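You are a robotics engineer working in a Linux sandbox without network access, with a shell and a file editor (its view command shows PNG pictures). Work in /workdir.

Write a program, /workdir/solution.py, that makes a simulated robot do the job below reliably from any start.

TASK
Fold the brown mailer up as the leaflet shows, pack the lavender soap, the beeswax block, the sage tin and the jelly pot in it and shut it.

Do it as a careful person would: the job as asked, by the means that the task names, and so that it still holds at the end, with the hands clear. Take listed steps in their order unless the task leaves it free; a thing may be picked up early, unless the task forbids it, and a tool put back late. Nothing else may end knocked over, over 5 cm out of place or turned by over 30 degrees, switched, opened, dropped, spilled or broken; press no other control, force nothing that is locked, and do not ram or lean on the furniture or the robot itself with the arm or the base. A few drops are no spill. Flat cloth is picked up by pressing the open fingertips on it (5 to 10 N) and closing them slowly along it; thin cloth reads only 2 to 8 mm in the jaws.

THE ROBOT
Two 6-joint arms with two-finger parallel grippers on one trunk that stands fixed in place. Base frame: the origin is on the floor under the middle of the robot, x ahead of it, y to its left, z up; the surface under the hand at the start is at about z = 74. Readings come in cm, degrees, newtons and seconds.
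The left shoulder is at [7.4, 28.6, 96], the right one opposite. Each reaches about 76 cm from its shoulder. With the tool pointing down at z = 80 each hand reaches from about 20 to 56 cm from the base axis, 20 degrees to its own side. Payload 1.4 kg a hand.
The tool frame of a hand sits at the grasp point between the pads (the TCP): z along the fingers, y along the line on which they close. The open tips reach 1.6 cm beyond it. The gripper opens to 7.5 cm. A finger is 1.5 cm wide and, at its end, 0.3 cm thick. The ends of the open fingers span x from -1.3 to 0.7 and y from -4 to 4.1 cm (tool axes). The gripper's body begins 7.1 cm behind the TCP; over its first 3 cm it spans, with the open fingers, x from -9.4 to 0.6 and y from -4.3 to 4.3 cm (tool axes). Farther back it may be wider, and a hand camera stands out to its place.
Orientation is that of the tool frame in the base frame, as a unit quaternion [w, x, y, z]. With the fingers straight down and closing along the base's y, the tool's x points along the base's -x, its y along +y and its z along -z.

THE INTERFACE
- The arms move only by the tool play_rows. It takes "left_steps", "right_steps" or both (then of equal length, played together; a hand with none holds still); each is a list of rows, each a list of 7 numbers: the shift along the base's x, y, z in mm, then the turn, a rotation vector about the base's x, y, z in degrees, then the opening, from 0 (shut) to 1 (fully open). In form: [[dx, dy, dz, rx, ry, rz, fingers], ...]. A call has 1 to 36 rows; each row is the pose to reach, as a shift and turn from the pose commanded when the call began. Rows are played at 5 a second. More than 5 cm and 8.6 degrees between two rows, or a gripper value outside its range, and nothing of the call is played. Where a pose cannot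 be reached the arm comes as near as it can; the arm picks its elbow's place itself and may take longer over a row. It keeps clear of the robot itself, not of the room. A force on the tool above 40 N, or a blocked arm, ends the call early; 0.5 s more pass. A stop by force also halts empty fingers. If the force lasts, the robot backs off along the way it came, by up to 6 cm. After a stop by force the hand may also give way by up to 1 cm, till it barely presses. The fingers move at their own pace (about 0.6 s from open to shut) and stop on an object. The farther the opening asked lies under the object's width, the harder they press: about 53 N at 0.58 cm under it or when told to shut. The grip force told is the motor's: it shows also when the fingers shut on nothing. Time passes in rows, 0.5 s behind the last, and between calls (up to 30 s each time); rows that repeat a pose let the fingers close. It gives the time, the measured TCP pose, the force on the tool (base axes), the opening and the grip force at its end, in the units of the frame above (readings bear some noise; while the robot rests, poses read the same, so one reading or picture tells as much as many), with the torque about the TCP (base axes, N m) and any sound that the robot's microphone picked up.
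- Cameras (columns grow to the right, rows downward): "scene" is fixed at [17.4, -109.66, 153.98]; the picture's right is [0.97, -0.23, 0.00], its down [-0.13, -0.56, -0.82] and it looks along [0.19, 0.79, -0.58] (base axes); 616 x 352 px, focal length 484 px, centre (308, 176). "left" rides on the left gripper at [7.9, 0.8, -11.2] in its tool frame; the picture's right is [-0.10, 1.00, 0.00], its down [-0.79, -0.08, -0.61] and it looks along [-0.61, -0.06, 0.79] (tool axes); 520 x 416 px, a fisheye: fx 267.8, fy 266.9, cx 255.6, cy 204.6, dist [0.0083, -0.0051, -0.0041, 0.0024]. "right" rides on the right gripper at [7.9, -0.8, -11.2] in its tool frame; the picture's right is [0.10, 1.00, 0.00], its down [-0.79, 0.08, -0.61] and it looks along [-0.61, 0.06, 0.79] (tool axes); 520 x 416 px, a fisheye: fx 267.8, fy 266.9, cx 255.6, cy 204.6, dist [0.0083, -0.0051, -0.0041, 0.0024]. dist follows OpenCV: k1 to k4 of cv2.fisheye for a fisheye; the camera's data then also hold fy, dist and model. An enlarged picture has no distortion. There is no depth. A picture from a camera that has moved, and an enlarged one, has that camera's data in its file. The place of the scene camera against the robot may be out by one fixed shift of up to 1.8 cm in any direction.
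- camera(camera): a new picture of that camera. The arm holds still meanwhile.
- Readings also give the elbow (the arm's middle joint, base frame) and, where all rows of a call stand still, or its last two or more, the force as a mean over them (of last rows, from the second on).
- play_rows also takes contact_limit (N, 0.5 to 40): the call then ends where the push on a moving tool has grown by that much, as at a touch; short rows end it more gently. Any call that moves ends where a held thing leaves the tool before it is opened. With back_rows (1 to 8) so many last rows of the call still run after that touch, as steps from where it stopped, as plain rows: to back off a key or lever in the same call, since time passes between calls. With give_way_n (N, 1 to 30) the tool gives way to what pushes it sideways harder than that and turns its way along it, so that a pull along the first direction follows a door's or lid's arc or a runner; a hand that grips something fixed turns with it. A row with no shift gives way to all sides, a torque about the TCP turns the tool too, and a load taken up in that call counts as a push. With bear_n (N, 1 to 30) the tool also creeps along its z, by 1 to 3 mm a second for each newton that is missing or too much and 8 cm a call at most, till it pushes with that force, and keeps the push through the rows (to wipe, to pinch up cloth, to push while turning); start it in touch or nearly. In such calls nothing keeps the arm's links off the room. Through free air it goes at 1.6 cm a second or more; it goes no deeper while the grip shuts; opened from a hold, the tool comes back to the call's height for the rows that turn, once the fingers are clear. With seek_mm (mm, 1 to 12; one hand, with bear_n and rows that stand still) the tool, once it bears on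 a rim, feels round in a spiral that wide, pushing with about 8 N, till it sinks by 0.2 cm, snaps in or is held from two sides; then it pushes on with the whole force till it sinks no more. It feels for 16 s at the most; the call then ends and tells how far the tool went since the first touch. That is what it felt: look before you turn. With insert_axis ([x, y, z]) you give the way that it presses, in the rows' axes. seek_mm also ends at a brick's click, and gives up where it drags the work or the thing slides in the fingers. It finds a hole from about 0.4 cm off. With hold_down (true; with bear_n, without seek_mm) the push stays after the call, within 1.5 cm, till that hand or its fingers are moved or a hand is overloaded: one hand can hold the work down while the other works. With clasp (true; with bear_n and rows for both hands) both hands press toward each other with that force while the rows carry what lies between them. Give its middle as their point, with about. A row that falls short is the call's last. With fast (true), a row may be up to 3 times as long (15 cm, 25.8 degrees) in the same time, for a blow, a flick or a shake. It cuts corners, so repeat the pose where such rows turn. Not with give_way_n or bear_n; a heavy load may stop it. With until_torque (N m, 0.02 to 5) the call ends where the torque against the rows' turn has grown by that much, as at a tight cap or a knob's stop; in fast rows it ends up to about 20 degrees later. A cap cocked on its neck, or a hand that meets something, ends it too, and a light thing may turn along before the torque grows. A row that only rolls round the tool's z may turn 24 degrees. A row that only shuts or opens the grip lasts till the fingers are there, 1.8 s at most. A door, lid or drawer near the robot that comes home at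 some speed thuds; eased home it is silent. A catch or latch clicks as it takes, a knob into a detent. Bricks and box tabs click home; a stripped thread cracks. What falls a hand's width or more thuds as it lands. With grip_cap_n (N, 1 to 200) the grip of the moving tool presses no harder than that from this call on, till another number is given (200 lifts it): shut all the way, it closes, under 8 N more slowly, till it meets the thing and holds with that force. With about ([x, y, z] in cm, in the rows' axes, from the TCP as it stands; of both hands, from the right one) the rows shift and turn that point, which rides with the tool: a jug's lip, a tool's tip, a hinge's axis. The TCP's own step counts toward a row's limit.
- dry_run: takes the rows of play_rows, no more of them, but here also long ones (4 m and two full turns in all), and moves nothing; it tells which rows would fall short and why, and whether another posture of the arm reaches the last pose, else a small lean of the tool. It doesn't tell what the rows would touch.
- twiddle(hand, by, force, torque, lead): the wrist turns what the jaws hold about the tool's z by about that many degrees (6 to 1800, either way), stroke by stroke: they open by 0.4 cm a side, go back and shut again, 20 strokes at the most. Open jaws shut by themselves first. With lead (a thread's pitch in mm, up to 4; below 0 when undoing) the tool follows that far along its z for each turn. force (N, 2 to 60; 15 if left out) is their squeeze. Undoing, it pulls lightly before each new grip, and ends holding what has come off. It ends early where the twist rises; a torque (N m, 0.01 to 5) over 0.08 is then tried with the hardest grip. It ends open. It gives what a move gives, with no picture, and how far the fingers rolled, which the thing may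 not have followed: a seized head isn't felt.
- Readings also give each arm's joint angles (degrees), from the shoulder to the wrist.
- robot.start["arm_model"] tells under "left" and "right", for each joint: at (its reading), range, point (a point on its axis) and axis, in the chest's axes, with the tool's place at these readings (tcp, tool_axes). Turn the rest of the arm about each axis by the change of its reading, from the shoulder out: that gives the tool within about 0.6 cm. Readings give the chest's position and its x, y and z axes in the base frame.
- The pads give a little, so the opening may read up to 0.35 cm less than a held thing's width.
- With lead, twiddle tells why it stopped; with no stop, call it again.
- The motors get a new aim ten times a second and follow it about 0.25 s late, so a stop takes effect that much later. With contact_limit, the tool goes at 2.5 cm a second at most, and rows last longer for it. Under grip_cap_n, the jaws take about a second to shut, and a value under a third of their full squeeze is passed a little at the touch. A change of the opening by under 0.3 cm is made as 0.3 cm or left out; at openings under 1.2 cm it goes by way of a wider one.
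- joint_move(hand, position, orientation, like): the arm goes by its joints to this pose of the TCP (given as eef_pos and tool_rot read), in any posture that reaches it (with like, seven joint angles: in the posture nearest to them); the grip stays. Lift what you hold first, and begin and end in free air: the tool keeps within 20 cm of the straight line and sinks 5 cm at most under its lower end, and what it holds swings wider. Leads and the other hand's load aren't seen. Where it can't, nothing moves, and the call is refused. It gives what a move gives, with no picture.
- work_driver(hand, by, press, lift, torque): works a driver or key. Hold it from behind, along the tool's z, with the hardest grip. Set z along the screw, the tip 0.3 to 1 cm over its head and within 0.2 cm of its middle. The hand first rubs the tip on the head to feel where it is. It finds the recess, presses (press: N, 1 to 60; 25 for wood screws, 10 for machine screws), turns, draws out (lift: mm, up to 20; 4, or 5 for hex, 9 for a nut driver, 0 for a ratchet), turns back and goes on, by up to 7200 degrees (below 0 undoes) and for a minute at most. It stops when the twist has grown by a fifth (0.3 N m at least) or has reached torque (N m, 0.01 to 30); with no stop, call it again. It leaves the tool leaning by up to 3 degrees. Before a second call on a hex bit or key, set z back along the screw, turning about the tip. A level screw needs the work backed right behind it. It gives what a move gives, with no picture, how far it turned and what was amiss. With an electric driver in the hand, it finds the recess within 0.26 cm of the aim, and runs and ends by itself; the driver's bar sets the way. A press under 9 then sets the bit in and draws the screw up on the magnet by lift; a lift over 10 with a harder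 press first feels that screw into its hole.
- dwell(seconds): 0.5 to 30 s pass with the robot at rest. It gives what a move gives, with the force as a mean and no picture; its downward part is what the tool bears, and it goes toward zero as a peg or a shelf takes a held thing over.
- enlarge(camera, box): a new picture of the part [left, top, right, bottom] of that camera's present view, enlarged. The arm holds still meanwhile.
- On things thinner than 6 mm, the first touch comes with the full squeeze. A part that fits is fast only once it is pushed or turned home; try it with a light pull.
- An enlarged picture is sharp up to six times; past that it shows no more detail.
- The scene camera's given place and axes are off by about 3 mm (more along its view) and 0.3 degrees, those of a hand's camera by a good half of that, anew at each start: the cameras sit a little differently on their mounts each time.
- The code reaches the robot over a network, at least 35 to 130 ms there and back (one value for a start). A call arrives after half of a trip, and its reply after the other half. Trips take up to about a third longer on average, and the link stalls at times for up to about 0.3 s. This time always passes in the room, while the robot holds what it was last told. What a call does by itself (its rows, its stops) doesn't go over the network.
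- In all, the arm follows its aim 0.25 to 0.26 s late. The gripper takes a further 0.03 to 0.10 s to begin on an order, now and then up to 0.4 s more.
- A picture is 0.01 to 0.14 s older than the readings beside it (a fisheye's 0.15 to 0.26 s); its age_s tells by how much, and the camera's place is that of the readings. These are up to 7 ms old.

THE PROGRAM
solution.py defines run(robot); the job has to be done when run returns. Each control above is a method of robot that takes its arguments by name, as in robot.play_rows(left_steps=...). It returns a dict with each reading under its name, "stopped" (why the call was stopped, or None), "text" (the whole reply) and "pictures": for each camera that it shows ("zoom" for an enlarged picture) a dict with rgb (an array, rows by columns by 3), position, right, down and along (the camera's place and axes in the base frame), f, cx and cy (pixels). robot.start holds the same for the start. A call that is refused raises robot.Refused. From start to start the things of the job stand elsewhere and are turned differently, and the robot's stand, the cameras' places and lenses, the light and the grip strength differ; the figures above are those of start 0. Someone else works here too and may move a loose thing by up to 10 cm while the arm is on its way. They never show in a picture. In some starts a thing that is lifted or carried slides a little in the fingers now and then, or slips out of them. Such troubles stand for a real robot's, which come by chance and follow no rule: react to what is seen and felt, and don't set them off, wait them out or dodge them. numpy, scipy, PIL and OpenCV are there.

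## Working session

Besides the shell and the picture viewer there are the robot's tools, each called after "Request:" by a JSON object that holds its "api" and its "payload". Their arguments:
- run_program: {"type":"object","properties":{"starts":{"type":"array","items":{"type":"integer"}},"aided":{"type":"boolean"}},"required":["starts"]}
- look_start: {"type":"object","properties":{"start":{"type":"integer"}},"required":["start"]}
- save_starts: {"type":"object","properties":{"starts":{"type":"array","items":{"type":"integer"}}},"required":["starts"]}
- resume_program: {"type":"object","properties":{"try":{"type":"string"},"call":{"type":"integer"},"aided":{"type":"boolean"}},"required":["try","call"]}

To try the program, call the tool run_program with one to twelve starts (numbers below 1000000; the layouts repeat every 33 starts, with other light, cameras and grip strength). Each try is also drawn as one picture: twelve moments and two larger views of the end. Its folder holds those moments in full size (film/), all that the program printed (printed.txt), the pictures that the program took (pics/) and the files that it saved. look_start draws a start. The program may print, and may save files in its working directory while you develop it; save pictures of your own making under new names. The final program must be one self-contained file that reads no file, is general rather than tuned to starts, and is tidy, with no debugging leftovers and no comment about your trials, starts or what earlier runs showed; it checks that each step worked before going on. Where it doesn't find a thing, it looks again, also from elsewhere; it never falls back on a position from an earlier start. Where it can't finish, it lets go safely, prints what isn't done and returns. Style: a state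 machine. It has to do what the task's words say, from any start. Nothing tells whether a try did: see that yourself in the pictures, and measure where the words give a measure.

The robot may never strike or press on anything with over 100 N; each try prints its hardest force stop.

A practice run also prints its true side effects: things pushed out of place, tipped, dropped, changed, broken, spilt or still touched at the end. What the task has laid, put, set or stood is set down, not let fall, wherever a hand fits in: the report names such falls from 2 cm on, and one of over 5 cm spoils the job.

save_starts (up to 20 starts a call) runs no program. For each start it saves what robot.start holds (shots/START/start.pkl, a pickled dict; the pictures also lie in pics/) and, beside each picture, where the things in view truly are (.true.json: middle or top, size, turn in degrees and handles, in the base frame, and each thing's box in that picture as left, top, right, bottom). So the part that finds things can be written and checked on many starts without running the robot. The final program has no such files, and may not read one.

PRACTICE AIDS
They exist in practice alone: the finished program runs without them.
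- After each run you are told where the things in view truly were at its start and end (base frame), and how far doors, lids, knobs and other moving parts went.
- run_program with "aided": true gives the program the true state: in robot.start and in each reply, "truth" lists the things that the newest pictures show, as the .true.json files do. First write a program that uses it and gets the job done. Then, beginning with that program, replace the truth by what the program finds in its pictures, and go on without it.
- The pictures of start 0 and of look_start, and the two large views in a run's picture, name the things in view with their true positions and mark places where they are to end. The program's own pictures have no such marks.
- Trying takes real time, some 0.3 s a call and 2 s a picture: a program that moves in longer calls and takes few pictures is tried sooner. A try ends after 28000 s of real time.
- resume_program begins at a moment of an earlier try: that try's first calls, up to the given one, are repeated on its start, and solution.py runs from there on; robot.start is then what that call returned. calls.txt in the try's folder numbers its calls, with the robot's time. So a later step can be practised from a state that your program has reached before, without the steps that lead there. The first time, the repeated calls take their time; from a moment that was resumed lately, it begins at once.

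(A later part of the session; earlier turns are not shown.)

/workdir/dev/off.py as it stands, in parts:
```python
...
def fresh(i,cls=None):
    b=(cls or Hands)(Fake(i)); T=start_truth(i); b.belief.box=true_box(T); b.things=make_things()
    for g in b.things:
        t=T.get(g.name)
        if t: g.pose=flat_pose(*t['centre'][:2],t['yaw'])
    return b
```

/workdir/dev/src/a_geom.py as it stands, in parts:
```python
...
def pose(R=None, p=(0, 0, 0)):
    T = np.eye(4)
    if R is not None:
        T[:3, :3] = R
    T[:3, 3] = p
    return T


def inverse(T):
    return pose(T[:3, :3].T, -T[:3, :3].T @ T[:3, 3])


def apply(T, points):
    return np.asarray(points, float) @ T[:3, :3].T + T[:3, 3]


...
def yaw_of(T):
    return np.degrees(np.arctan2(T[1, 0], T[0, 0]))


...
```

```bash
cd /workdir/dev && cat lib.py; for f in old/x_e1[3-9].py old/x_e2[0-4].py; do echo "== $f: $(wc -l < $f)"; head -3 $f; done
```

```text
import sys,glob,json,pickle,os
for _f in sorted(glob.glob('/workdir/dev/src/*.py')): exec(compile(open(_f).read(),_f,'exec'))
np.set_printoptions(precision=2,suppress=True,linewidth=200)
def load_pic(path):
    c=json.load(open(path[:-3]+'json')); c['rgb']=cv2.imread(path)[...,::-1].copy(); return c
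def load_start(i): return pickle.load(open(f'/workdir/shots/{i}/start.pkl','rb'))
def start_truth(i):
    T={}
    for c in ['scene','left','right']:
        for t in json.load(open(f'/workdir/shots/{i}/pics/000_{c}.true.json'))['things']: T[t['name']]=t
    return T
def true_box(T):
    c=T['brown mailer']['centre']; a=T['brown mailer']['yaw']+90
    if 'brown mailer left inner wall' in T and 'brown mailer right inner wall' in T:
        d=np.array(T['brown mailer left inner wall']['handles'][0])-T['brown mailer right inner wall']['handles'][0]; a=np.degrees(np.arctan2(-d[0],d[1]))
    return flat_pose(c[0],c[1],a)
def draw(view,cam_in_box,angles,sc=2,color=(0,255,0),im=None):
    if im is None: im=cv2.resize(view.rgb[...,::-1],None,fx=sc,fy=sc,interpolation=cv2.INTER_CUBIC)
    poses=panel_poses(angles); Ci=inverse(cam_in_box)
    Ts=np.array([poses[n] for n in NAMES])[EDGE_PANEL]
    P=np.einsum('nij,nj->ni',Ts[:,:3,:3],EDGE_PLACE)+Ts[:,:3,3]
    s=np.sign(np.einsum('ni,ni->n',Ts[:,:3,2],cam_in_box[:3,3]-P)); P=P+Ts[:,:3,2]*s[:,None]*CARD/2
    w,b=first_hit(poses,cam_in_box[:3,3],P)
    for p,v in zip(view.project(apply(Ci,P)),b>0.97):
        if v and abs(p).max()<5000: cv2.circle(im,tuple(int(x) for x in ((p+.5)*sc-.5)*16),16,color,-1,cv2.LINE_AA,4)
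    return im
def load_log(d):
    L=[]
    with open(d+'/log.pkl','rb') as f:
        while True:
            try: L.append(pickle.load(f))
            except (EOFError,pickle.UnpicklingError): break
    fs=[f for f in sorted(glob.glob(d+'/pics/*.png'),key=lambda f:int(os.path.basename(f).split('_')[0])) if not os.path.basename(f).startswith('000')]
    pe=[e for e in L if e['name'] in('camera','enlarge')]
    for e,f in zip(pe[::-1],fs[::-1]): e['pic']=f
    return L
def runs(n=1): return sorted(glob.glob('/workdir/runs/*'),key=lambda d:int(os.path.basename(d).split('_')[0]))[-n:]
def rundir(k): return glob.glob('/workdir/runs/%03d_*'%k)[0]
def rp(r,h):
    q=r[h+'_tool_rot']; return pose(Rot.from_quat([*q[1:],q[0]]).as_matrix(),r[h+'_eef_pos'])
def load_look(k,n):
    exec(open('/workdir/dev/x_base.py').read(),globals())
    pr,shot,pic,m,a=pickle.load(open(rundir(k)+'/look_%d.pkl'%n,'rb')); shot['view']=View(pic); return load_obj(pr),shot,m,a
def show_look(b,shot,sc=1.4): return draw(shot['view'],b.camera(shot['side'],shot['q'],shot['mount'])[0],b.angles,sc)
def load_shots(d):
    if 'load_obj' not in globals(): exec(open('/workdir/dev/x_base.py').read(),globals())
    out=[]
    for f in sorted(glob.glob(d+'/shot_*.pkl'),key=lambda f:int(f.split('_')[-1][:-4])):
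        out.append(load_shot(f))
    return out
def load_shot(f):
    if 'load_obj' not in globals(): exec(open('/workdir/dev/x_base.py').read(),globals())
    e=pickle.load(open(f,'rb')); e['pic']['rgb']=cv2.imdecode(e['pic']['rgb'],1); s=e['shot']; s["view"]=View(e["pic"]); prepare(s["view"])
    s.update(belief=load_obj(e['belief']),truth={t['name']:t for t in e['truth']},things=load_obj(e['things']),by=e['by'],tag=e['tag'],n=int(f.split('_')[-1][:-4]),dir=os.path.dirname(f))
    return s
def rundirs(k): return sorted(glob.glob('/workdir/runs/%03d_*'%k),key=lambda d:int(d.split('start')[-1]))
== old/x_e13.py: 23
def run(robot):
    b = dev_start(robot); w, o, s = 'left', 'right', 1
    go(b, {'left': hand([-2, 12, 16], dirn(5, -10), heading(160)), 'right': hand([-2, -12, 16], dirn(5, 10), heading(200))})
== old/x_e14.py: 26
def hold_at(b, o, u, v, s, force=28, look=False):
    H = hand([u, v, CARD + .25], dirn(10, 25 * s), heading(-120 * s))
    go(b, {o: Way(up(H, 3), 0)})
== old/x_e15.py: 19
def run(robot):
    b = resume(robot); w, o, s = 'left', 'right', 1
    truth_box(b); let_go(b, o, 3); hold_at(b, o, -1, 3, s, 32, du=20)
== old/x_e16.py: 16
def run(robot):
    b = resume(robot); w, o, s = 'left', 'right', 1
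    truth_box(b); let_go(b, o, 5)
== old/x_e17.py: 28
def run(robot):
    b = resume(robot); w, o, s = 'left', 'right', 1
    truth_box(b); b.belief.expect('back', 76, 3); let_go(b, o, 6)
== old/x_e18.py: 38
def overfold(b, w, o, s, most, to):
    hold_at(b, o, -1, -14.5 * s, s, 28, du=5, dv=32, cam=-170)
    F = lambda tip: hand(tip, dirn(0, -58 * s), -X)
== old/x_e19.py: 26
def run(robot):
    b = resume(robot); w, o, s = 'left', 'right', 1
    T = here(b, w); pinch(b, w, 5); go(b, {w: pose(p=[-1.5, 4.5, -1]) @ T}); b.look(w); truth_box(b)
== old/x_e20.py: 43
def fold_ear(b, w, o, name, s, e, to=150):
    A = b.belief.angles; W = lambda p, **k: ear_way(A, name, p, s, e, **k)
    trav(b, w, W(-12, r=8.5)); b.settle([w]); b.look(w); A = b.belief.angles
== old/x_e21.py: 29
def run(robot):
    b = resume(robot); w, o, s = 'left', 'right', 1
    truth_box(b); b.belief.expect('back', 73, 1); b.belief.expect('front', 0, .2)
== old/x_e22.py: 26
def run(robot):
    b = resume(robot); w, o, s, S = 'left', 'right', 1, 'L'
    truth_box(b); let_go(b, o, 2)
== old/x_e23.py: 16
def run(robot):
    b = resume(robot); w, o, s = 'left', 'right', 1
    truth_box(b); b.belief.expect('back', 73, 1); b.belief.expect('front', 0, .2)
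== old/x_e24.py: 35
def run(robot):
    b = resume(robot); w, o, s = 'left', 'right', 1; V = -6.5
    truth_box(b); b.belief.expect('back', 73, 1); b.belief.expect('front', 0, .2)
```

```bash
cd /workdir/dev && for f in old/x_e13.py old/x_e14.py old/x_e15.py old/x_e16.py old/x_e17.py old/x_e18.py old/x_e21.py old/x_e24.py old/x_e25.py; do echo "== $f"; cat $f; done
```

```text
== old/x_e13.py
def run(robot):
    b = dev_start(robot); w, o, s = 'left', 'right', 1
    go(b, {'left': hand([-2, 12, 16], dirn(5, -10), heading(160)), 'right': hand([-2, -12, 16], dirn(5, 10), heading(200))})
    b.look('left'); b.look('right')
    H = hand([.5, -3 * s, CARD + .25], dirn(10, 25 * s), heading(-120 * s))
    go(b, {o: Way(up(H, 3), 0)}); b.settle([o]); b.look(o)
    press(b, o, H, 28); tell(b, 'hold', o)
    flick(b, w, 'backearL', (8.9, 15.2), -90, 180, top=50); sync(b)
    S = spatula(1, 1)
    go(b, {w: [Way(S([11, 18, 3]), 4), S([11, 16.5, .7])]}, speed=1.5); b.settle([w]); b.look(w)
    go(b, {w: [S([11, 15.3, .2]), S([11, 14, .2]), S([11, 10.5, .4])]}, speed=.7); zoom(b); tell(b, 'under', w)
    k = .06
    for phi, v, dz, inward in ((8, 10.2, .5, 0), (13, 9, .1, 2), (24, 8.5, -.3, 2), (38, 8.5, -.3, 1)):
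        t, f = wall_pt(1, phi, 5, v); k = insist(b, w, S(t + dz * Z), f, -inward * s * Y, k, 'push %d' % phi); zoom(b)
    go(b, {w: [S(wall_pt(1, 15, 5, 9)[0]), S([11, 12, 1.5]), S([11, 17.5, 1.5])]}, speed=1); zoom(b); tell(b, 'off', w); sync(b)
    save_state(b, 'a')
    F = lambda tip, du=-8, dv=-48: hand(tip, dirn(du, dv), -X)
    go(b, {w: [Way(S([11, 19, 5]), 4), Way(F([17.5, 18, 3]), 0), F([17.5, 16, .8])]}, speed=1.5); b.look(w)
    go(b, {w: F([17.3, 11.3, .7])}, speed=.7); tell(b, 'under', w)
    for phi, r, v in ((20, 10.8, 9), (35, 9.5, 7.5), (55, 8, 7), (80, 7, 7), (105, 6.5, 7)):
        t, f = wall_pt(1, phi, r, v, .6); k = insist(b, w, F(t), f, 0 * Z, k, 'push %d' % phi); zoom(b)
    go(b, {w: [F(wall_pt(1, 50, 7.5, 7, .6)[0]), F(wall_pt(1, 40, 9, 12, .6)[0]), F(wall_pt(1, 40, 10, 17, .6)[0])]}, speed=1.5); zoom(b); tell(b, 'off', w); sync(b)
    save_state(b, 'b')
== old/x_e14.py
def hold_at(b, o, u, v, s, force=28, look=False):
    H = hand([u, v, CARD + .25], dirn(10, 25 * s), heading(-120 * s))
    go(b, {o: Way(up(H, 3), 0)})
    if look: b.settle([o]); b.look(o)
    press(b, o, H, force); tell(b, 'hold', o)
def run(robot):
    b = dev_start(robot); w, o, s = 'left', 'right', 1
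    go(b, {'left': hand([-2, 12, 16], dirn(5, -10), heading(160)), 'right': hand([-2, -12, 16], dirn(5, 10), heading(200))})
    b.look('left'); b.look('right')
    hold_at(b, o, 3, -3, s, look=True)
    flick(b, w, 'backearL', (8.9, 15.2), -90, 180, top=50); sync(b)
    let_go(b, o); hold_at(b, o, 9.5, -11, s, 18)
    save_state(b, 'a')
    S = spatula(1, 1, 64, 15, 5)
    go(b, {w: [Way(S([11, 18, 3]), 5), S([11, 16.5, .7])]}, speed=1.5); b.settle([w]); b.look(w)
    go(b, {w: [S([11, 15.3, .2]), S([11, 14, .2]), S([11, 11, .4])]}, speed=.7); zoom(b); tell(b, 'under', w)
    for v, z in ((9.8, .7), (8.5, .7), (7.5, .7)):
        go(b, {w: S([11, v, z])}, speed=.5); zoom(b); tell(b, 'under', w)
    b.shoot(w)
    let_go(b, o, 4); tell(b, 'free', w); hold_at(b, o, 1.5, -1, s, 28); zoom(b); tell(b, 'held', w)
    save_state(b, 'b')
    k = .045
    for phi in (20, 35, 50):
        t, f = wall_pt(1, phi, 5, 7.8); k = insist(b, w, S(t), f, 0 * Z, k, 'push %d' % phi); zoom(b)
    go(b, {w: [S(wall_pt(1, 18, 5, 8)[0]), S([11, 12, 2]), S([11, 17.5, 2])]}, speed=1); zoom(b); tell(b, 'off', w); sync(b)
    save_state(b, 'c')
== old/x_e15.py
def run(robot):
    b = resume(robot); w, o, s = 'left', 'right', 1
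    truth_box(b); let_go(b, o, 3); hold_at(b, o, -1, 3, s, 32, du=20)
    F = lambda tip, du=0, dv=-62: hand(tip, dirn(du, dv), -X)
    go(b, {w: [Way(F([16, 19, 4]), 0), F([16, 16, 1.2])]}, speed=1.5); b.settle([w]); b.look(w)
    go(b, {w: F([16, 10.8, .9])}, speed=.7); tell(b, 'under', w); zoom(b)
    k, most = 1.5, 43
    def at(phi, r, v, T=F, off=.6):
        p, n = wall_at(1, phi, r, v, off); return Way(T(p), 0, k * max(0, strain(phi, most)) / r * n)
    for phi in (30, 50, 65, 80):
        shove(b, w, o, [at(phi, 10.3, 10.3)]); tell(b, 'push %d' % phi, w, o)
    zoom(b); most = 75
    shove(b, w, o, [at(55, 10.3, 10.3), at(25, 10.3, 10.3)]); tell(b, 'relaxed', w)
    shove(b, w, o, [at(20, 7.5, 8)]); tell(b, 'moved', w); zoom(b)
    for phi in (45, 70, 90, 110):
        shove(b, w, o, [at(phi, 7.5, 7.5, lambda p: F(p, 0, -55))]); tell(b, 'push %d' % phi, w, o)
    zoom(b); b.robot.dwell(seconds=20); tell(b, 'dwelt', w, o); most = 110
    shove(b, w, o, [at(80, 7.5, 7.5), at(48, 7.5, 7.5), at(45, 7.5, 17)]); tell(b, 'relaxed', w); zoom(b)
    save_state(b, 'a')
== old/x_e16.py
def run(robot):
    b = resume(robot); w, o, s = 'left', 'right', 1
    truth_box(b); let_go(b, o, 5)
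    go(b, {o: hand([-2, -12, 6], dirn(5, 32), heading(-170))})
    hold_at(b, o, -1, -14.5, s, 28, du=5, dv=32, cam=-170)
    F = lambda tip, du=0, dv=-58: hand(tip, dirn(du, dv), -X)
    most = 98
    def at(phi, r=11, v=10.5, T=F, off=.6):
        p, n = wall_at(1, phi, r, v, off); return Way(T(p), 0, 45 * max(0, strain(phi, most)) / strain(max(phi, most), most) / r * n)
    go(b, {w: at(38, v=17)}); b.settle([w]); b.look(w); go(b, {w: at(38)})
    for phi in (70, 95, 115, 135, 150):
        shove(b, w, o, [at(phi - 10), at(phi)]); tell(b, 'push %d' % phi, w, o)
        if phi > 110: zoom(b)
    most = 150
    shove(b, w, o, [at(125), at(100), at(75), at(72, v=17)]); tell(b, 'relaxed', w); zoom(b)
    save_state(b, 'a')
== old/x_e17.py
def run(robot):
    b = resume(robot); w, o, s = 'left', 'right', 1
    truth_box(b); b.belief.expect('back', 76, 3); let_go(b, o, 6)
    trav(b, o, hand([-4, -24, 14], dirn(5, 32), heading(-170)))
    p, R = on_panel(b, 'wingL', (19.5, 11.8), dict(back=76, wingL=8)); out = R @ X; a = unit(-R[:, 1] * np.cos(.6) - out * np.sin(.6))
    G = hand(p, a, -out)
    trav(b, w, Way(pose(p=-6 * a) @ G, 5)); b.settle([w]); b.look(w)
    go(b, {w: G}, speed=1); pinch(b, w); tell(b, 'pinched', w); zoom(b)
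    goal = flat_pose(40, 0, 0); T = here(b, w)
    b.move({w: [up(b.belief.box @ T, .5), up(goal @ T, .5), goal @ T]}, speed=1.5); b.belief.box = goal; tell(b, 'carried', w); zoom(b)
    pinch(b, w, 5); go(b, {w: pose(p=-7 * a) @ G}); tell(b, 'released', w); truth_box(b)
    trav(b, w, hand([-6, 20, 12], dirn(5, -10), heading(170))); b.look(w); b.look(o); tell(b, 'looked', w)
    save_state(b, 'a')
    hold_at(b, o, -2, -1, s, look=True, du=10, dv=25, cam=-90)
    flick(b, w, 'frontearL', (-8.9, 15.2), -90, 180, top=50); sync(b)
    let_go(b, o); hold_at(b, o, -9.5, -11, s, 18, cam=-90)
    save_state(b, 'b')
    S = spatula(1, -1, 64, -10, 7)
    trav(b, w, Way(S([-11, 18, 3]), 7)); go(b, {w: S([-11, 16.5, .7])}, speed=1.5); b.settle([w]); b.look(w)
    go(b, {w: [S([-11, 15.3, .2]), S([-11, 14, .2]), S([-11, 11, .4]), S([-11, 9.8, .7]), S([-11, 7, .7])]}, speed=.6); zoom(b); tell(b, 'under', w)
    let_go(b, o, 4); hold_at(b, o, 1, 1, s, 32, du=5, dv=30, cam=-90); zoom(b); tell(b, 'held', w)
    save_state(b, 'c')
    def at(phi, most=0, r=4.9, v=7):
        p, n = wall_at(-1, phi, r, v, .5); return Way(S(p), 7, 42 * max(0, strain(phi, most)) / strain(max(phi, most), most) / r * n)
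    for phi in (30, 60, 90, 120, 150):
        shove(b, w, o, [at(phi - 15), at(phi)]); tell(b, 'push %d' % phi, w, o); zoom(b)
    shove(b, w, o, [at(125, 150), at(100, 150), at(70, 150), at(70, 150, v=17)]); tell(b, 'relaxed', w); zoom(b)
    save_state(b, 'd')
== old/x_e18.py
def overfold(b, w, o, s, most, to):
    hold_at(b, o, -1, -14.5 * s, s, 28, du=5, dv=32, cam=-170)
    F = lambda tip: hand(tip, dirn(0, -58 * s), -X)
    def at(phi, r=11, v=10.5, off=.6):
        p, n = wall_at(1, phi, r, v * s, off); return Way(F(p), 0, 35 * max(0, strain(phi, most)) / strain(max(phi, most), most) / r * n)
    a = rest_of(most) - 14
    trav(b, w, at(a, v=17)); b.settle([w]); b.look(w); go(b, {w: at(a)})
    shove(b, w, o, [at(p) for p in np.linspace(a, to, 8)[1:]]); tell(b, 'pushed', w, o); zoom(b)
    most = to; a = rest_of(most) - 14
    shove(b, w, o, [at(p) for p in np.linspace(to, a, 5)[1:]] + [at(a, v=17)]); let_go(b, o, 4); b.belief.expect('back', a + 10, 9); b.belief.nudged(.5, 2); b.look(w); b.look(o); tell(b, 'relaxed', w)
def run(robot):
    b = resume(robot); w, o, s = 'left', 'right', 1
    truth_box(b); let_go(b, o, 5)
    overfold(b, w, o, s, 98, 137)
    trav(b, o, hand([-4, -24, 14], dirn(5, 32), heading(-170)))
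    p, R = on_panel(b, 'wingL', (19.5, 11.6), {**b.belief.angles, 'wingL': 8}); out = R @ X; a = unit(-R[:, 1] * np.cos(.6) - out * np.sin(.6))
    G = hand(p, a, -out)
    trav(b, w, Way(pose(p=-6 * a) @ G, 5)); b.settle([w]); b.look(w)
    go(b, {w: G}, speed=1); b.settle([w], .25); pinch(b, w); tell(b, 'pinched', w); zoom(b)
    goal = flat_pose(41, 0, 0); T = here(b, w)
    b.move({w: [up(b.belief.box @ T, .5), up(goal @ T, .5), goal @ T]}, speed=1.5); b.belief.box = goal; b.settle([w], .3); b.belief.nudged(1, 3); b.look(w); b.look(o); tell(b, 'carried', w); zoom(b)
    save_state(b, 'a')
    T = here(b, w); go(b, {w: up(about(T[:3, 3], Y, 8) @ T, 2.2)}, speed=1); b.settle([w], .3); zoom(b); tell(b, 'tilted', w)
    P = lambda tip, lean=34, g=7.5: pad(tip, leaning(5, lean), heading(-85), X, g)
    trav(b, o, Way(P([-14.5, -4, 6]), 7.5)); go(b, {o: P([-14, -4, .6])}); b.settle([o]); go(b, {o: P([-11.2, -4, .4])}, speed=.7); b.settle([o], .2); zoom(b); tell(b, 'under', o)
    go(b, {w: T}, speed=1); pinch(b, w, 5); go(b, {w: pose(p=-7 * a) @ G}); tell(b, 'released', w); zoom(b)
    save_state(b, 'b')
    w, o, s = o, w, -s
    hold_at(b, o, 1.5, 4, s, 32, du=3, dv=32, cam=-90); zoom(b)
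    def at(phi, most=0, r=4.6):
        p, n = wall_at(-1, phi, r, -4, .14); g = np.interp(phi, [20, 60], [7.5, 3]); lean = np.interp(phi, [60, 140], [34, 20])
        if phi < 54:
            p = wall_at(-1, phi, 6.23, -4, .14)[0] + (6.23 - r) * leaning(0, 34); n = unit(n + .8 * X)
        return Way(P(p, lean, g), g, 42 * max(0, strain(phi, most)) / strain(max(phi, most), most) / r * n)
    for phi in (35, 60, 90, 120, 150):
        shove(b, w, o, [at(phi - 15), at(phi)]); tell(b, 'push %d' % phi, w, o); zoom(b)
    shove(b, w, o, [at(125, 150), at(100, 150), at(70, 150)]); go(b, {w: pose(p=[-1, 0, 5]) @ here(b, w)}); b.belief.expect('front', 80, 12); b.belief.nudged(.5, 2); b.look(w); zoom(b); tell(b, 'relaxed', w)
    save_state(b, 'd')
== old/x_e21.py
def run(robot):
    b = resume(robot); w, o, s = 'left', 'right', 1
    truth_box(b); b.belief.expect('back', 73, 1); b.belief.expect('front', 0, .2)

    P = lambda tip, lean=43, g=7.5: pad(tip, leaning(15, lean), heading(-75), X, g)
    K = lambda phi, r=9: hand(wall_at(1, phi, r, 4, -.45)[0], dirn(35, -10), Y)
    trav(b, w, Way(K(92), 0)); b.settle([w], .3)
    trav(b, o, Way(P([-13.6, -4, 1.6], 40), 7.5)); b.settle([o]); b.look(o); go(b, {o: P([-13.6, -4, 1.5], 40)}); b.settle([o])

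    go(b, {w: [K(p) for p in (75, 65, 55, 42)]}, speed=.8); b.settle([w], .3); tell(b, 'rocked', w); zoom(b)
    go(b, {o: P([-9.4, -4, 1.5])}, speed=.8, contact_limit=12); tell(b, 'under', o); zoom(b); b.shoot(o)
    go(b, {w: [K(p) for p in (55, 65, 75, 90)]}, speed=.8); tell(b, 'released', w, o)
    w, o, s = o, w, -s
    Hh = hand([.8, 3.5, CARD + .25], dirn(3, -21), heading(125))
    go(b, {o: [up(Hh, 3), up(Hh, 1)]}, speed=1.5); b.settle([o], .3); go(b, {o: Way(Hh, None, -28 * Z)}); tell(b, 'held', o, w); zoom(b)
    save_state(b, 'a')
    def at(phi, most=0, r=5.0):
        p, n = wall_at(-1, phi, r, -4, .14); g = np.interp(phi, [25, 50], [6, 2.4]); lean = np.interp(phi, [60, 140], [43, 48])
        if phi < 47: p = wall_at(-1, phi, 6.23, -4, .14)[0] + np.interp(phi, [20, 47], [3, 1.23]) * leaning(0, 43); n = unit(n + .4 * X)
        return Way(P(p, lean, g), g, 33 * max(0, strain(phi, most)) / max(strain(max(phi, most), most), 14) / r * n)
    for ph in ((40, 50), (60, 75), (90, 105), (120, 135), (150,)):
        shove(b, w, o, [at(p) for p in ph]); tell(b, 'push %d' % ph[-1], w, o); zoom(b)
    shove(b, w, o, [at(125, 150), at(100, 150), at(72, 150)]); go(b, {w: pose(p=[-2, 0, 3]) @ here(b, w)}); b.belief.expect('front', 80, 12); b.belief.nudged(.7, 3); b.look(w); tell(b, 'relaxed', w)
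    let_go(b, o, 3); trav(b, o, hand([-2, 22, 16], dirn(0, -30), Y)); b.belief.expect('back', 70, 8); b.look(o)
    save_state(b, 'b')
    w, o, s = 'left', 'right', 1
    hold_at(b, o, 0, -4.5, s, 24, du=0, dv=28, cam=-90, look=True)
    fold_ear(b, w, o, 'frontearL', 1, -1); fold_ear(b, w, o, 'backearL', 1, 1); zoom(b)
    save_state(b, 'c')
== old/x_e24.py
def run(robot):
    b = resume(robot); w, o, s = 'left', 'right', 1; V = -6.5
    truth_box(b); b.belief.expect('back', 73, 1); b.belief.expect('front', 0, .2)
    P = lambda tip, lean=43, g=7.5: pad(tip, leaning(15, lean), heading(-75), X, g)
    K = lambda phi, r=9: hand(wall_at(1, phi, r, 4, -.45)[0], dirn(35, -10), Y)
    trav(b, o, Way(P([-13.6, V, 1.6], 40), 7.5)); b.settle([o]); b.look(o); go(b, {o: P([-13.6, V, 1.5], 40)}); b.settle([o])
    trav(b, w, Way(K(92), 0)); b.settle([w], .3)
    go(b, {w: [K(p) for p in (75, 65, 55, 42)]}, speed=.8); b.settle([w], .3); tell(b, 'rocked', w)
    go(b, {o: P([-9.2, V, 1.5])}, speed=.8, contact_limit=12); tell(b, 'under', o)
    go(b, {w: [K(p) for p in (55, 65, 75, 90)]}, speed=.8); tell(b, 'released', w, o); truth_box(b)
    w, o, s = o, w, -s
    Hh = hand([.8, 3.8, CARD + .25], dirn(3, -21), heading(125))
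    go(b, {o: [up(Hh, 3), up(Hh, 1)]}, speed=1.5); b.settle([o], .3); go(b, {o: Way(Hh, None, -28 * Z)}); tell(b, 'held', o, w); truth_box(b)
    def at(phi, most=0, r=5.0, F=None):
        p, n = wall_at(-1, phi, r, V, .14); g = np.interp(phi, [25, 50], [6, 2.4]); lean = np.interp(phi, [60, 140], [43, 48])
        if phi < 47: p = wall_at(-1, phi, 6.23, V, .14)[0] + np.interp(phi, [20, 47], [3, 1.23]) * leaning(0, 43); n = unit(n + .4 * X)
        return Way(P(p, lean, g), g, (33 * max(0, strain(phi, most)) / max(strain(max(phi, most), most), 14) / r if F is None else F) * n)
    shove(b, w, o, [at(p) for p in (40, 50, 60, 75, 90, 105, 120, 135)]); tell(b, 'pushed', w, o)
    for p, F in ((143, 8), (147, 11)):
        shove(b, w, o, [at(p, F=F)]); tell(b, 'press %d' % F, w, o)
    b.robot.dwell(seconds=20); tell(b, 'dwelt', w)
    shove(b, w, o, [at(135, 150), at(115, 150), at(95, 150), at(88, 150)]); go(b, {w: pose(p=-5 * leaning(0, 30)) @ here(b, w)}); tell(b, 'relaxed', w)
    let_go(b, o, 3); truth_box(b)
    trav(b, w, hand([-4, -22, 14], dirn(0, 30), -Y)); trav(b, o, hand([-2, 22, 16], dirn(0, -30), Y))
    w, o, s = 'left', 'right', 1; most = 141
    hold_at(b, o, -1, -14.5 * s, s, 28, du=5, dv=32, cam=-170); a = b.belief.angles['back'] - 8
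    trav(b, w, wing_way(s, a, most, v=17)); b.settle([w]); b.look(w); go(b, {w: wing_way(s, a, most)})
    shove(b, w, o, [wing_way(s, p, most) for p in np.linspace(a, 148, 8)[1:]] + [wing_way(s, 158, most, M=55)])
    b.robot.dwell(seconds=20); tell(b, 'dwelt', w)
    shove(b, w, o, [wing_way(s, p, 150) for p in np.linspace(140, 72, 5)] + [wing_way(s, 72, 150, v=18)]); let_go(b, o, 4)
    b.belief.expect('back', 84, 6); b.belief.expect('wingL', 20, 2); b.belief.nudged(.3, 1); b.look(w); b.look(o); tell(b, 'relaxed', w)
    save_state(b, 'a'); truth_box(b)
    hold_at(b, o, .5, -5.5, s, 24, du=10, dv=22, cam=-95, look=True); truth_box(b)
    fold_ear(b, w, o, 'frontearL', 1, -1); truth_box(b); fold_ear(b, w, o, 'backearL', 1, 1); zoom(b); tell(b, 'ears', w)
    save_state(b, 'b')
== old/x_e25.py
def run(robot):
    b = resume(robot); w, o, s = 'left', 'right', 1
    truth_box(b); trav(b, w, hand([-2, 22, 16], dirn(0, -30), Y))
    hold_at(b, o, 0, -4.5, s, 24, du=0, dv=28, cam=-90, look=True)
    name, e, to = 'frontearL', -1, 135
    for i, secs in enumerate((0, 3, 10, 30, 30)):
        sync(b); A = b.belief.angles; W = lambda p, **k: ear_way(A, name, p, s, e, **k)
        if i == 0: trav(b, w, W(-12, r=8.5)); b.settle([w]); b.look(w); A = b.belief.angles; go(b, {w: W(-12)}, speed=1)
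        shove(b, w, o, [W(p) for p in np.linspace(40 if i else 0, to, 8)], speed=1); tell(b, 'over', w)
        if secs: b.robot.dwell(seconds=secs); tell(b, 'dwelt %d' % secs, w)
        shove(b, w, o, [W(p, most=to) for p in np.linspace(to, 40, 6)[1:]], speed=1); tell(b, 'rest', w)
    b.robot.dwell(seconds=30); tell(b, 'later', w)
```

View /workdir/start0/pics/000_scene.png

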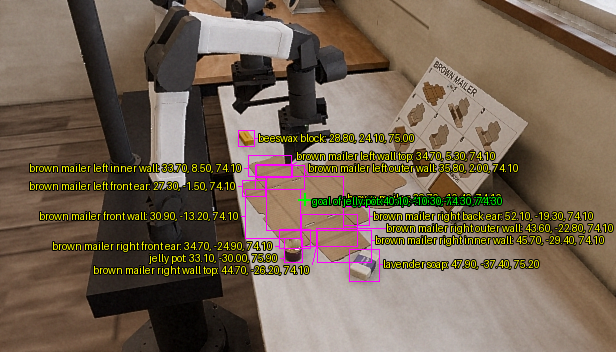

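```bash
cd /workdir/dev && cat x_j.py | head -40; python3 - <<'E'
from off import *
for i in range(33):
    b=fresh(i); B=b.belief.box
    print(i,'%.0f %.0f %.0f'%(B[0,3],B[1,3],yaw_of(B)),' '.join('%s(%.0f %.0f|%.0f %.0f)'%(g.name.split()[1][0],*g.pose[:2,3],*apply(inverse(B),g.pose[:3,3])[:2]) for g in b.things if g.pose is not None))
c=b.arms['left'].chain; print(c.range, c.at)
E
```

```text
def run(robot):
    b = dev_start(robot); Arm.arrived = lambda s: None
    def jm(side):
        r = b.robot.last; a = b.arms[side]
        try:
            t = r['time']; r = b.robot.joint_move(hand=side, position=r[side + '_eef_pos'], orientation=r[side + '_tool_rot'], like=r[side + '_joint angles'])
            a.rest(); b.take(r); say('JM', r['time'] - t, r[side + '_eef_pos'], a.command[:3, 3], r['text'].split('\n')[-1][:150])
        except robot.Refused as e: say('REFUSED', e)
    def test(side):
        a = b.arms[side]; q = a.aim.copy(); d = []
        for s in (1, -1):
            b.play({side: [(q + s * k, np.zeros(6), np.zeros(3), 7.5) for k in (1, 2, 3, 3, 2, 1, .5, 0, 0)]})
            d.append(a.q - q)
        say(side, d, (d[0] + d[1]) / 2)
    test('left'); jm('left'); test('left')
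    jm('right'); test('right')
    a = b.arms['left']
    r = b.robot.play_rows(left_steps=[[30 * i, 10 * i, 0, 0, 0, 0, 1] for i in range(1, 14)]); b.take(r); a.rest(); say(r['text'].split('\n')[-1][:200])
    b.move({'left': shifted(b.aimed('left'), (-10, 0, 0))}); test('left'); jm('left'); test('left')
    b.move({'left': hand((35, 30, 75), -Z, -X)}); b.move({'left': Way(hand((35, 30, 73.5), -Z, -X), 0, -12 * Z)}); say(a.force); jm('left'); say(a.force)
0 40 -10 18 p(33 -30|-12 -17) t(48 27|19 34) s(48 -37|-0 -28) b(29 24|0 36)
1 43 7 -6 p(35 -33|-4 -40) t(56 45|9 39) s(64 -29|24 -34) b(60 27|14 22)
2 44 -8 9 p(50 -39|2 -32) t(42 32|4 39) s(62 -26|16 -21) b(34 19|-5 28)
3 34 5 -28 p(35 -25|15 -26) t(60 22|15 27) s(53 -24|31 -17) b(30 34|-16 24)
4 36 3 -29 p(41 -36|23 -32) t(36 28|-12 22) s(52 -26|28 -18) b(57 26|7 30)
5 44 -1 -28 p(38 -37|12 -35) t(38 23|-17 18) s(62 -34|32 -21) b(69 11|16 22)
6 40 -5 -3 p(58 -30|19 -24) t(56 15|14 21) s(31 -41|-7 -36) b(65 16|23 22)
7 37 -0 5 p(23 -29|-16 -27) t(26 39|-7 40) s(52 -28|12 -29) b(51 22|16 21)
8 45 -6 -22 p(36 -32|1 -27) t(35 27|-21 27) s(54 -36|20 -24) b(59 21|3 30)
9 39 8 6 p(55 -7|15 -17) t(37 48|2 41) s(48 -24|6 -33) b(64 29|27 19)
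10 35 4 -28 p(25 -32|9 -37) t(23 25|-20 13) s(60 -22|34 -11) b(54 28|5 30)
11 44 6 35 p(50 -32|-17 -34) t(33 32|5 28) s(59 -25|-6 -33) b(42 31|13 22)
12 28 -1 26 p(21 -24|-17 -17) t(26 39|16 37) s(51 -15|14 -23) b(48 33|32 22)
13 36 -9 -17 p(51 -39|23 -24) t(30 25|-15 30) s(57 -31|27 -15) b(40 29|-6 37)
14 44 2 9 p(49 -30|1 -32) t(41 39|3 37) s(60 -13|14 -18) b(50 40|12 37)
15 34 0 1 p(64 -22|29 -22) t(65 21|31 20) s(55 -24|21 -24) b(43 37|9 37)
16 46 -11 32 p(47 -43|-16 -27) t(37 20|9 32) s(60 -34|0 -27) b(52 20|22 23)
17 43 -4 -2 p(36 -35|-7 -31) t(33 27|-11 31) s(63 -26|21 -21) b(51 27|7 31)
18 38 -2 -35 p(24 -25|2 -27) t(31 23|-20 17) s(34 -33|15 -27) b(43 35|-17 34)
19 41 -0 12 p(46 -28|-1 -28) t(29 30|-6 32) s(66 -16|21 -21) b(47 25|11 24)
20 38 -4 10 p(54 -29|11 -27) t(63 20|28 19) s(63 -34|19 -34) b(43 20|9 23)
21 46 -15 -27 p(40 -43|8 -28) t(56 25|-9 40) s(51 -42|17 -22) b(52 15|-8 30)
22 40 4 -15 p(60 -24|26 -22) t(68 22|23 25) s(46 -19|12 -20) b(35 43|-15 37)
23 35 -15 -22 p(44 -43|19 -23) t(30 12|-16 23) s(26 -41|1 -28) b(40 26|-11 40)
24 32 -7 -16 p(41 -40|17 -29) t(31 21|-9 27) s(50 -34|24 -21) b(52 13|14 25)
25 36 16 -115 p(34 -27|39 17) t(27 44|-22 -20) s(26 -21|38 6) b(49 40|-28 2)
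26 43 4 -28 p(47 -32|21 -30) t(58 33|-0 33) s(62 -20|28 -12) b(41 28|-12 21)
27 32 1 -11 p(65 -23|36 -17) t(35 32|-3 31) s(44 -35|19 -33) b(52 25|14 28)
28 32 1 -16 p(65 -26|39 -16) t(23 34|-18 29) s(49 -32|25 -27) b(50 26|9 29)
29 28 7 11 p(27 -23|-7 -30) t(43 41|22 31) s(38 -22|5 -31) b(37 30|14 21)
30 34 5 -9 p(57 -14|26 -15) t(56 32|18 31) s(48 -18|18 -20) b(27 44|-12 38)
31 39 7 -19 p(54 -29|26 -29) t(59 27|13 25) s(42 -30|14 -34) b(50 39|0 33)
32 42 -8 14 p(39 -44|-12 -35) t(32 29|-1 38) s(63 -28|16 -25) b(47 24|12 29)
[[-148.  173.]
 [ -88.  118.]
 [   2.  175.]
 [ -88.   88.]
 [   2.  178.]
 [-118.  118.]] [40.6 10.3 87.5 82.1 90.5 40.1]
```

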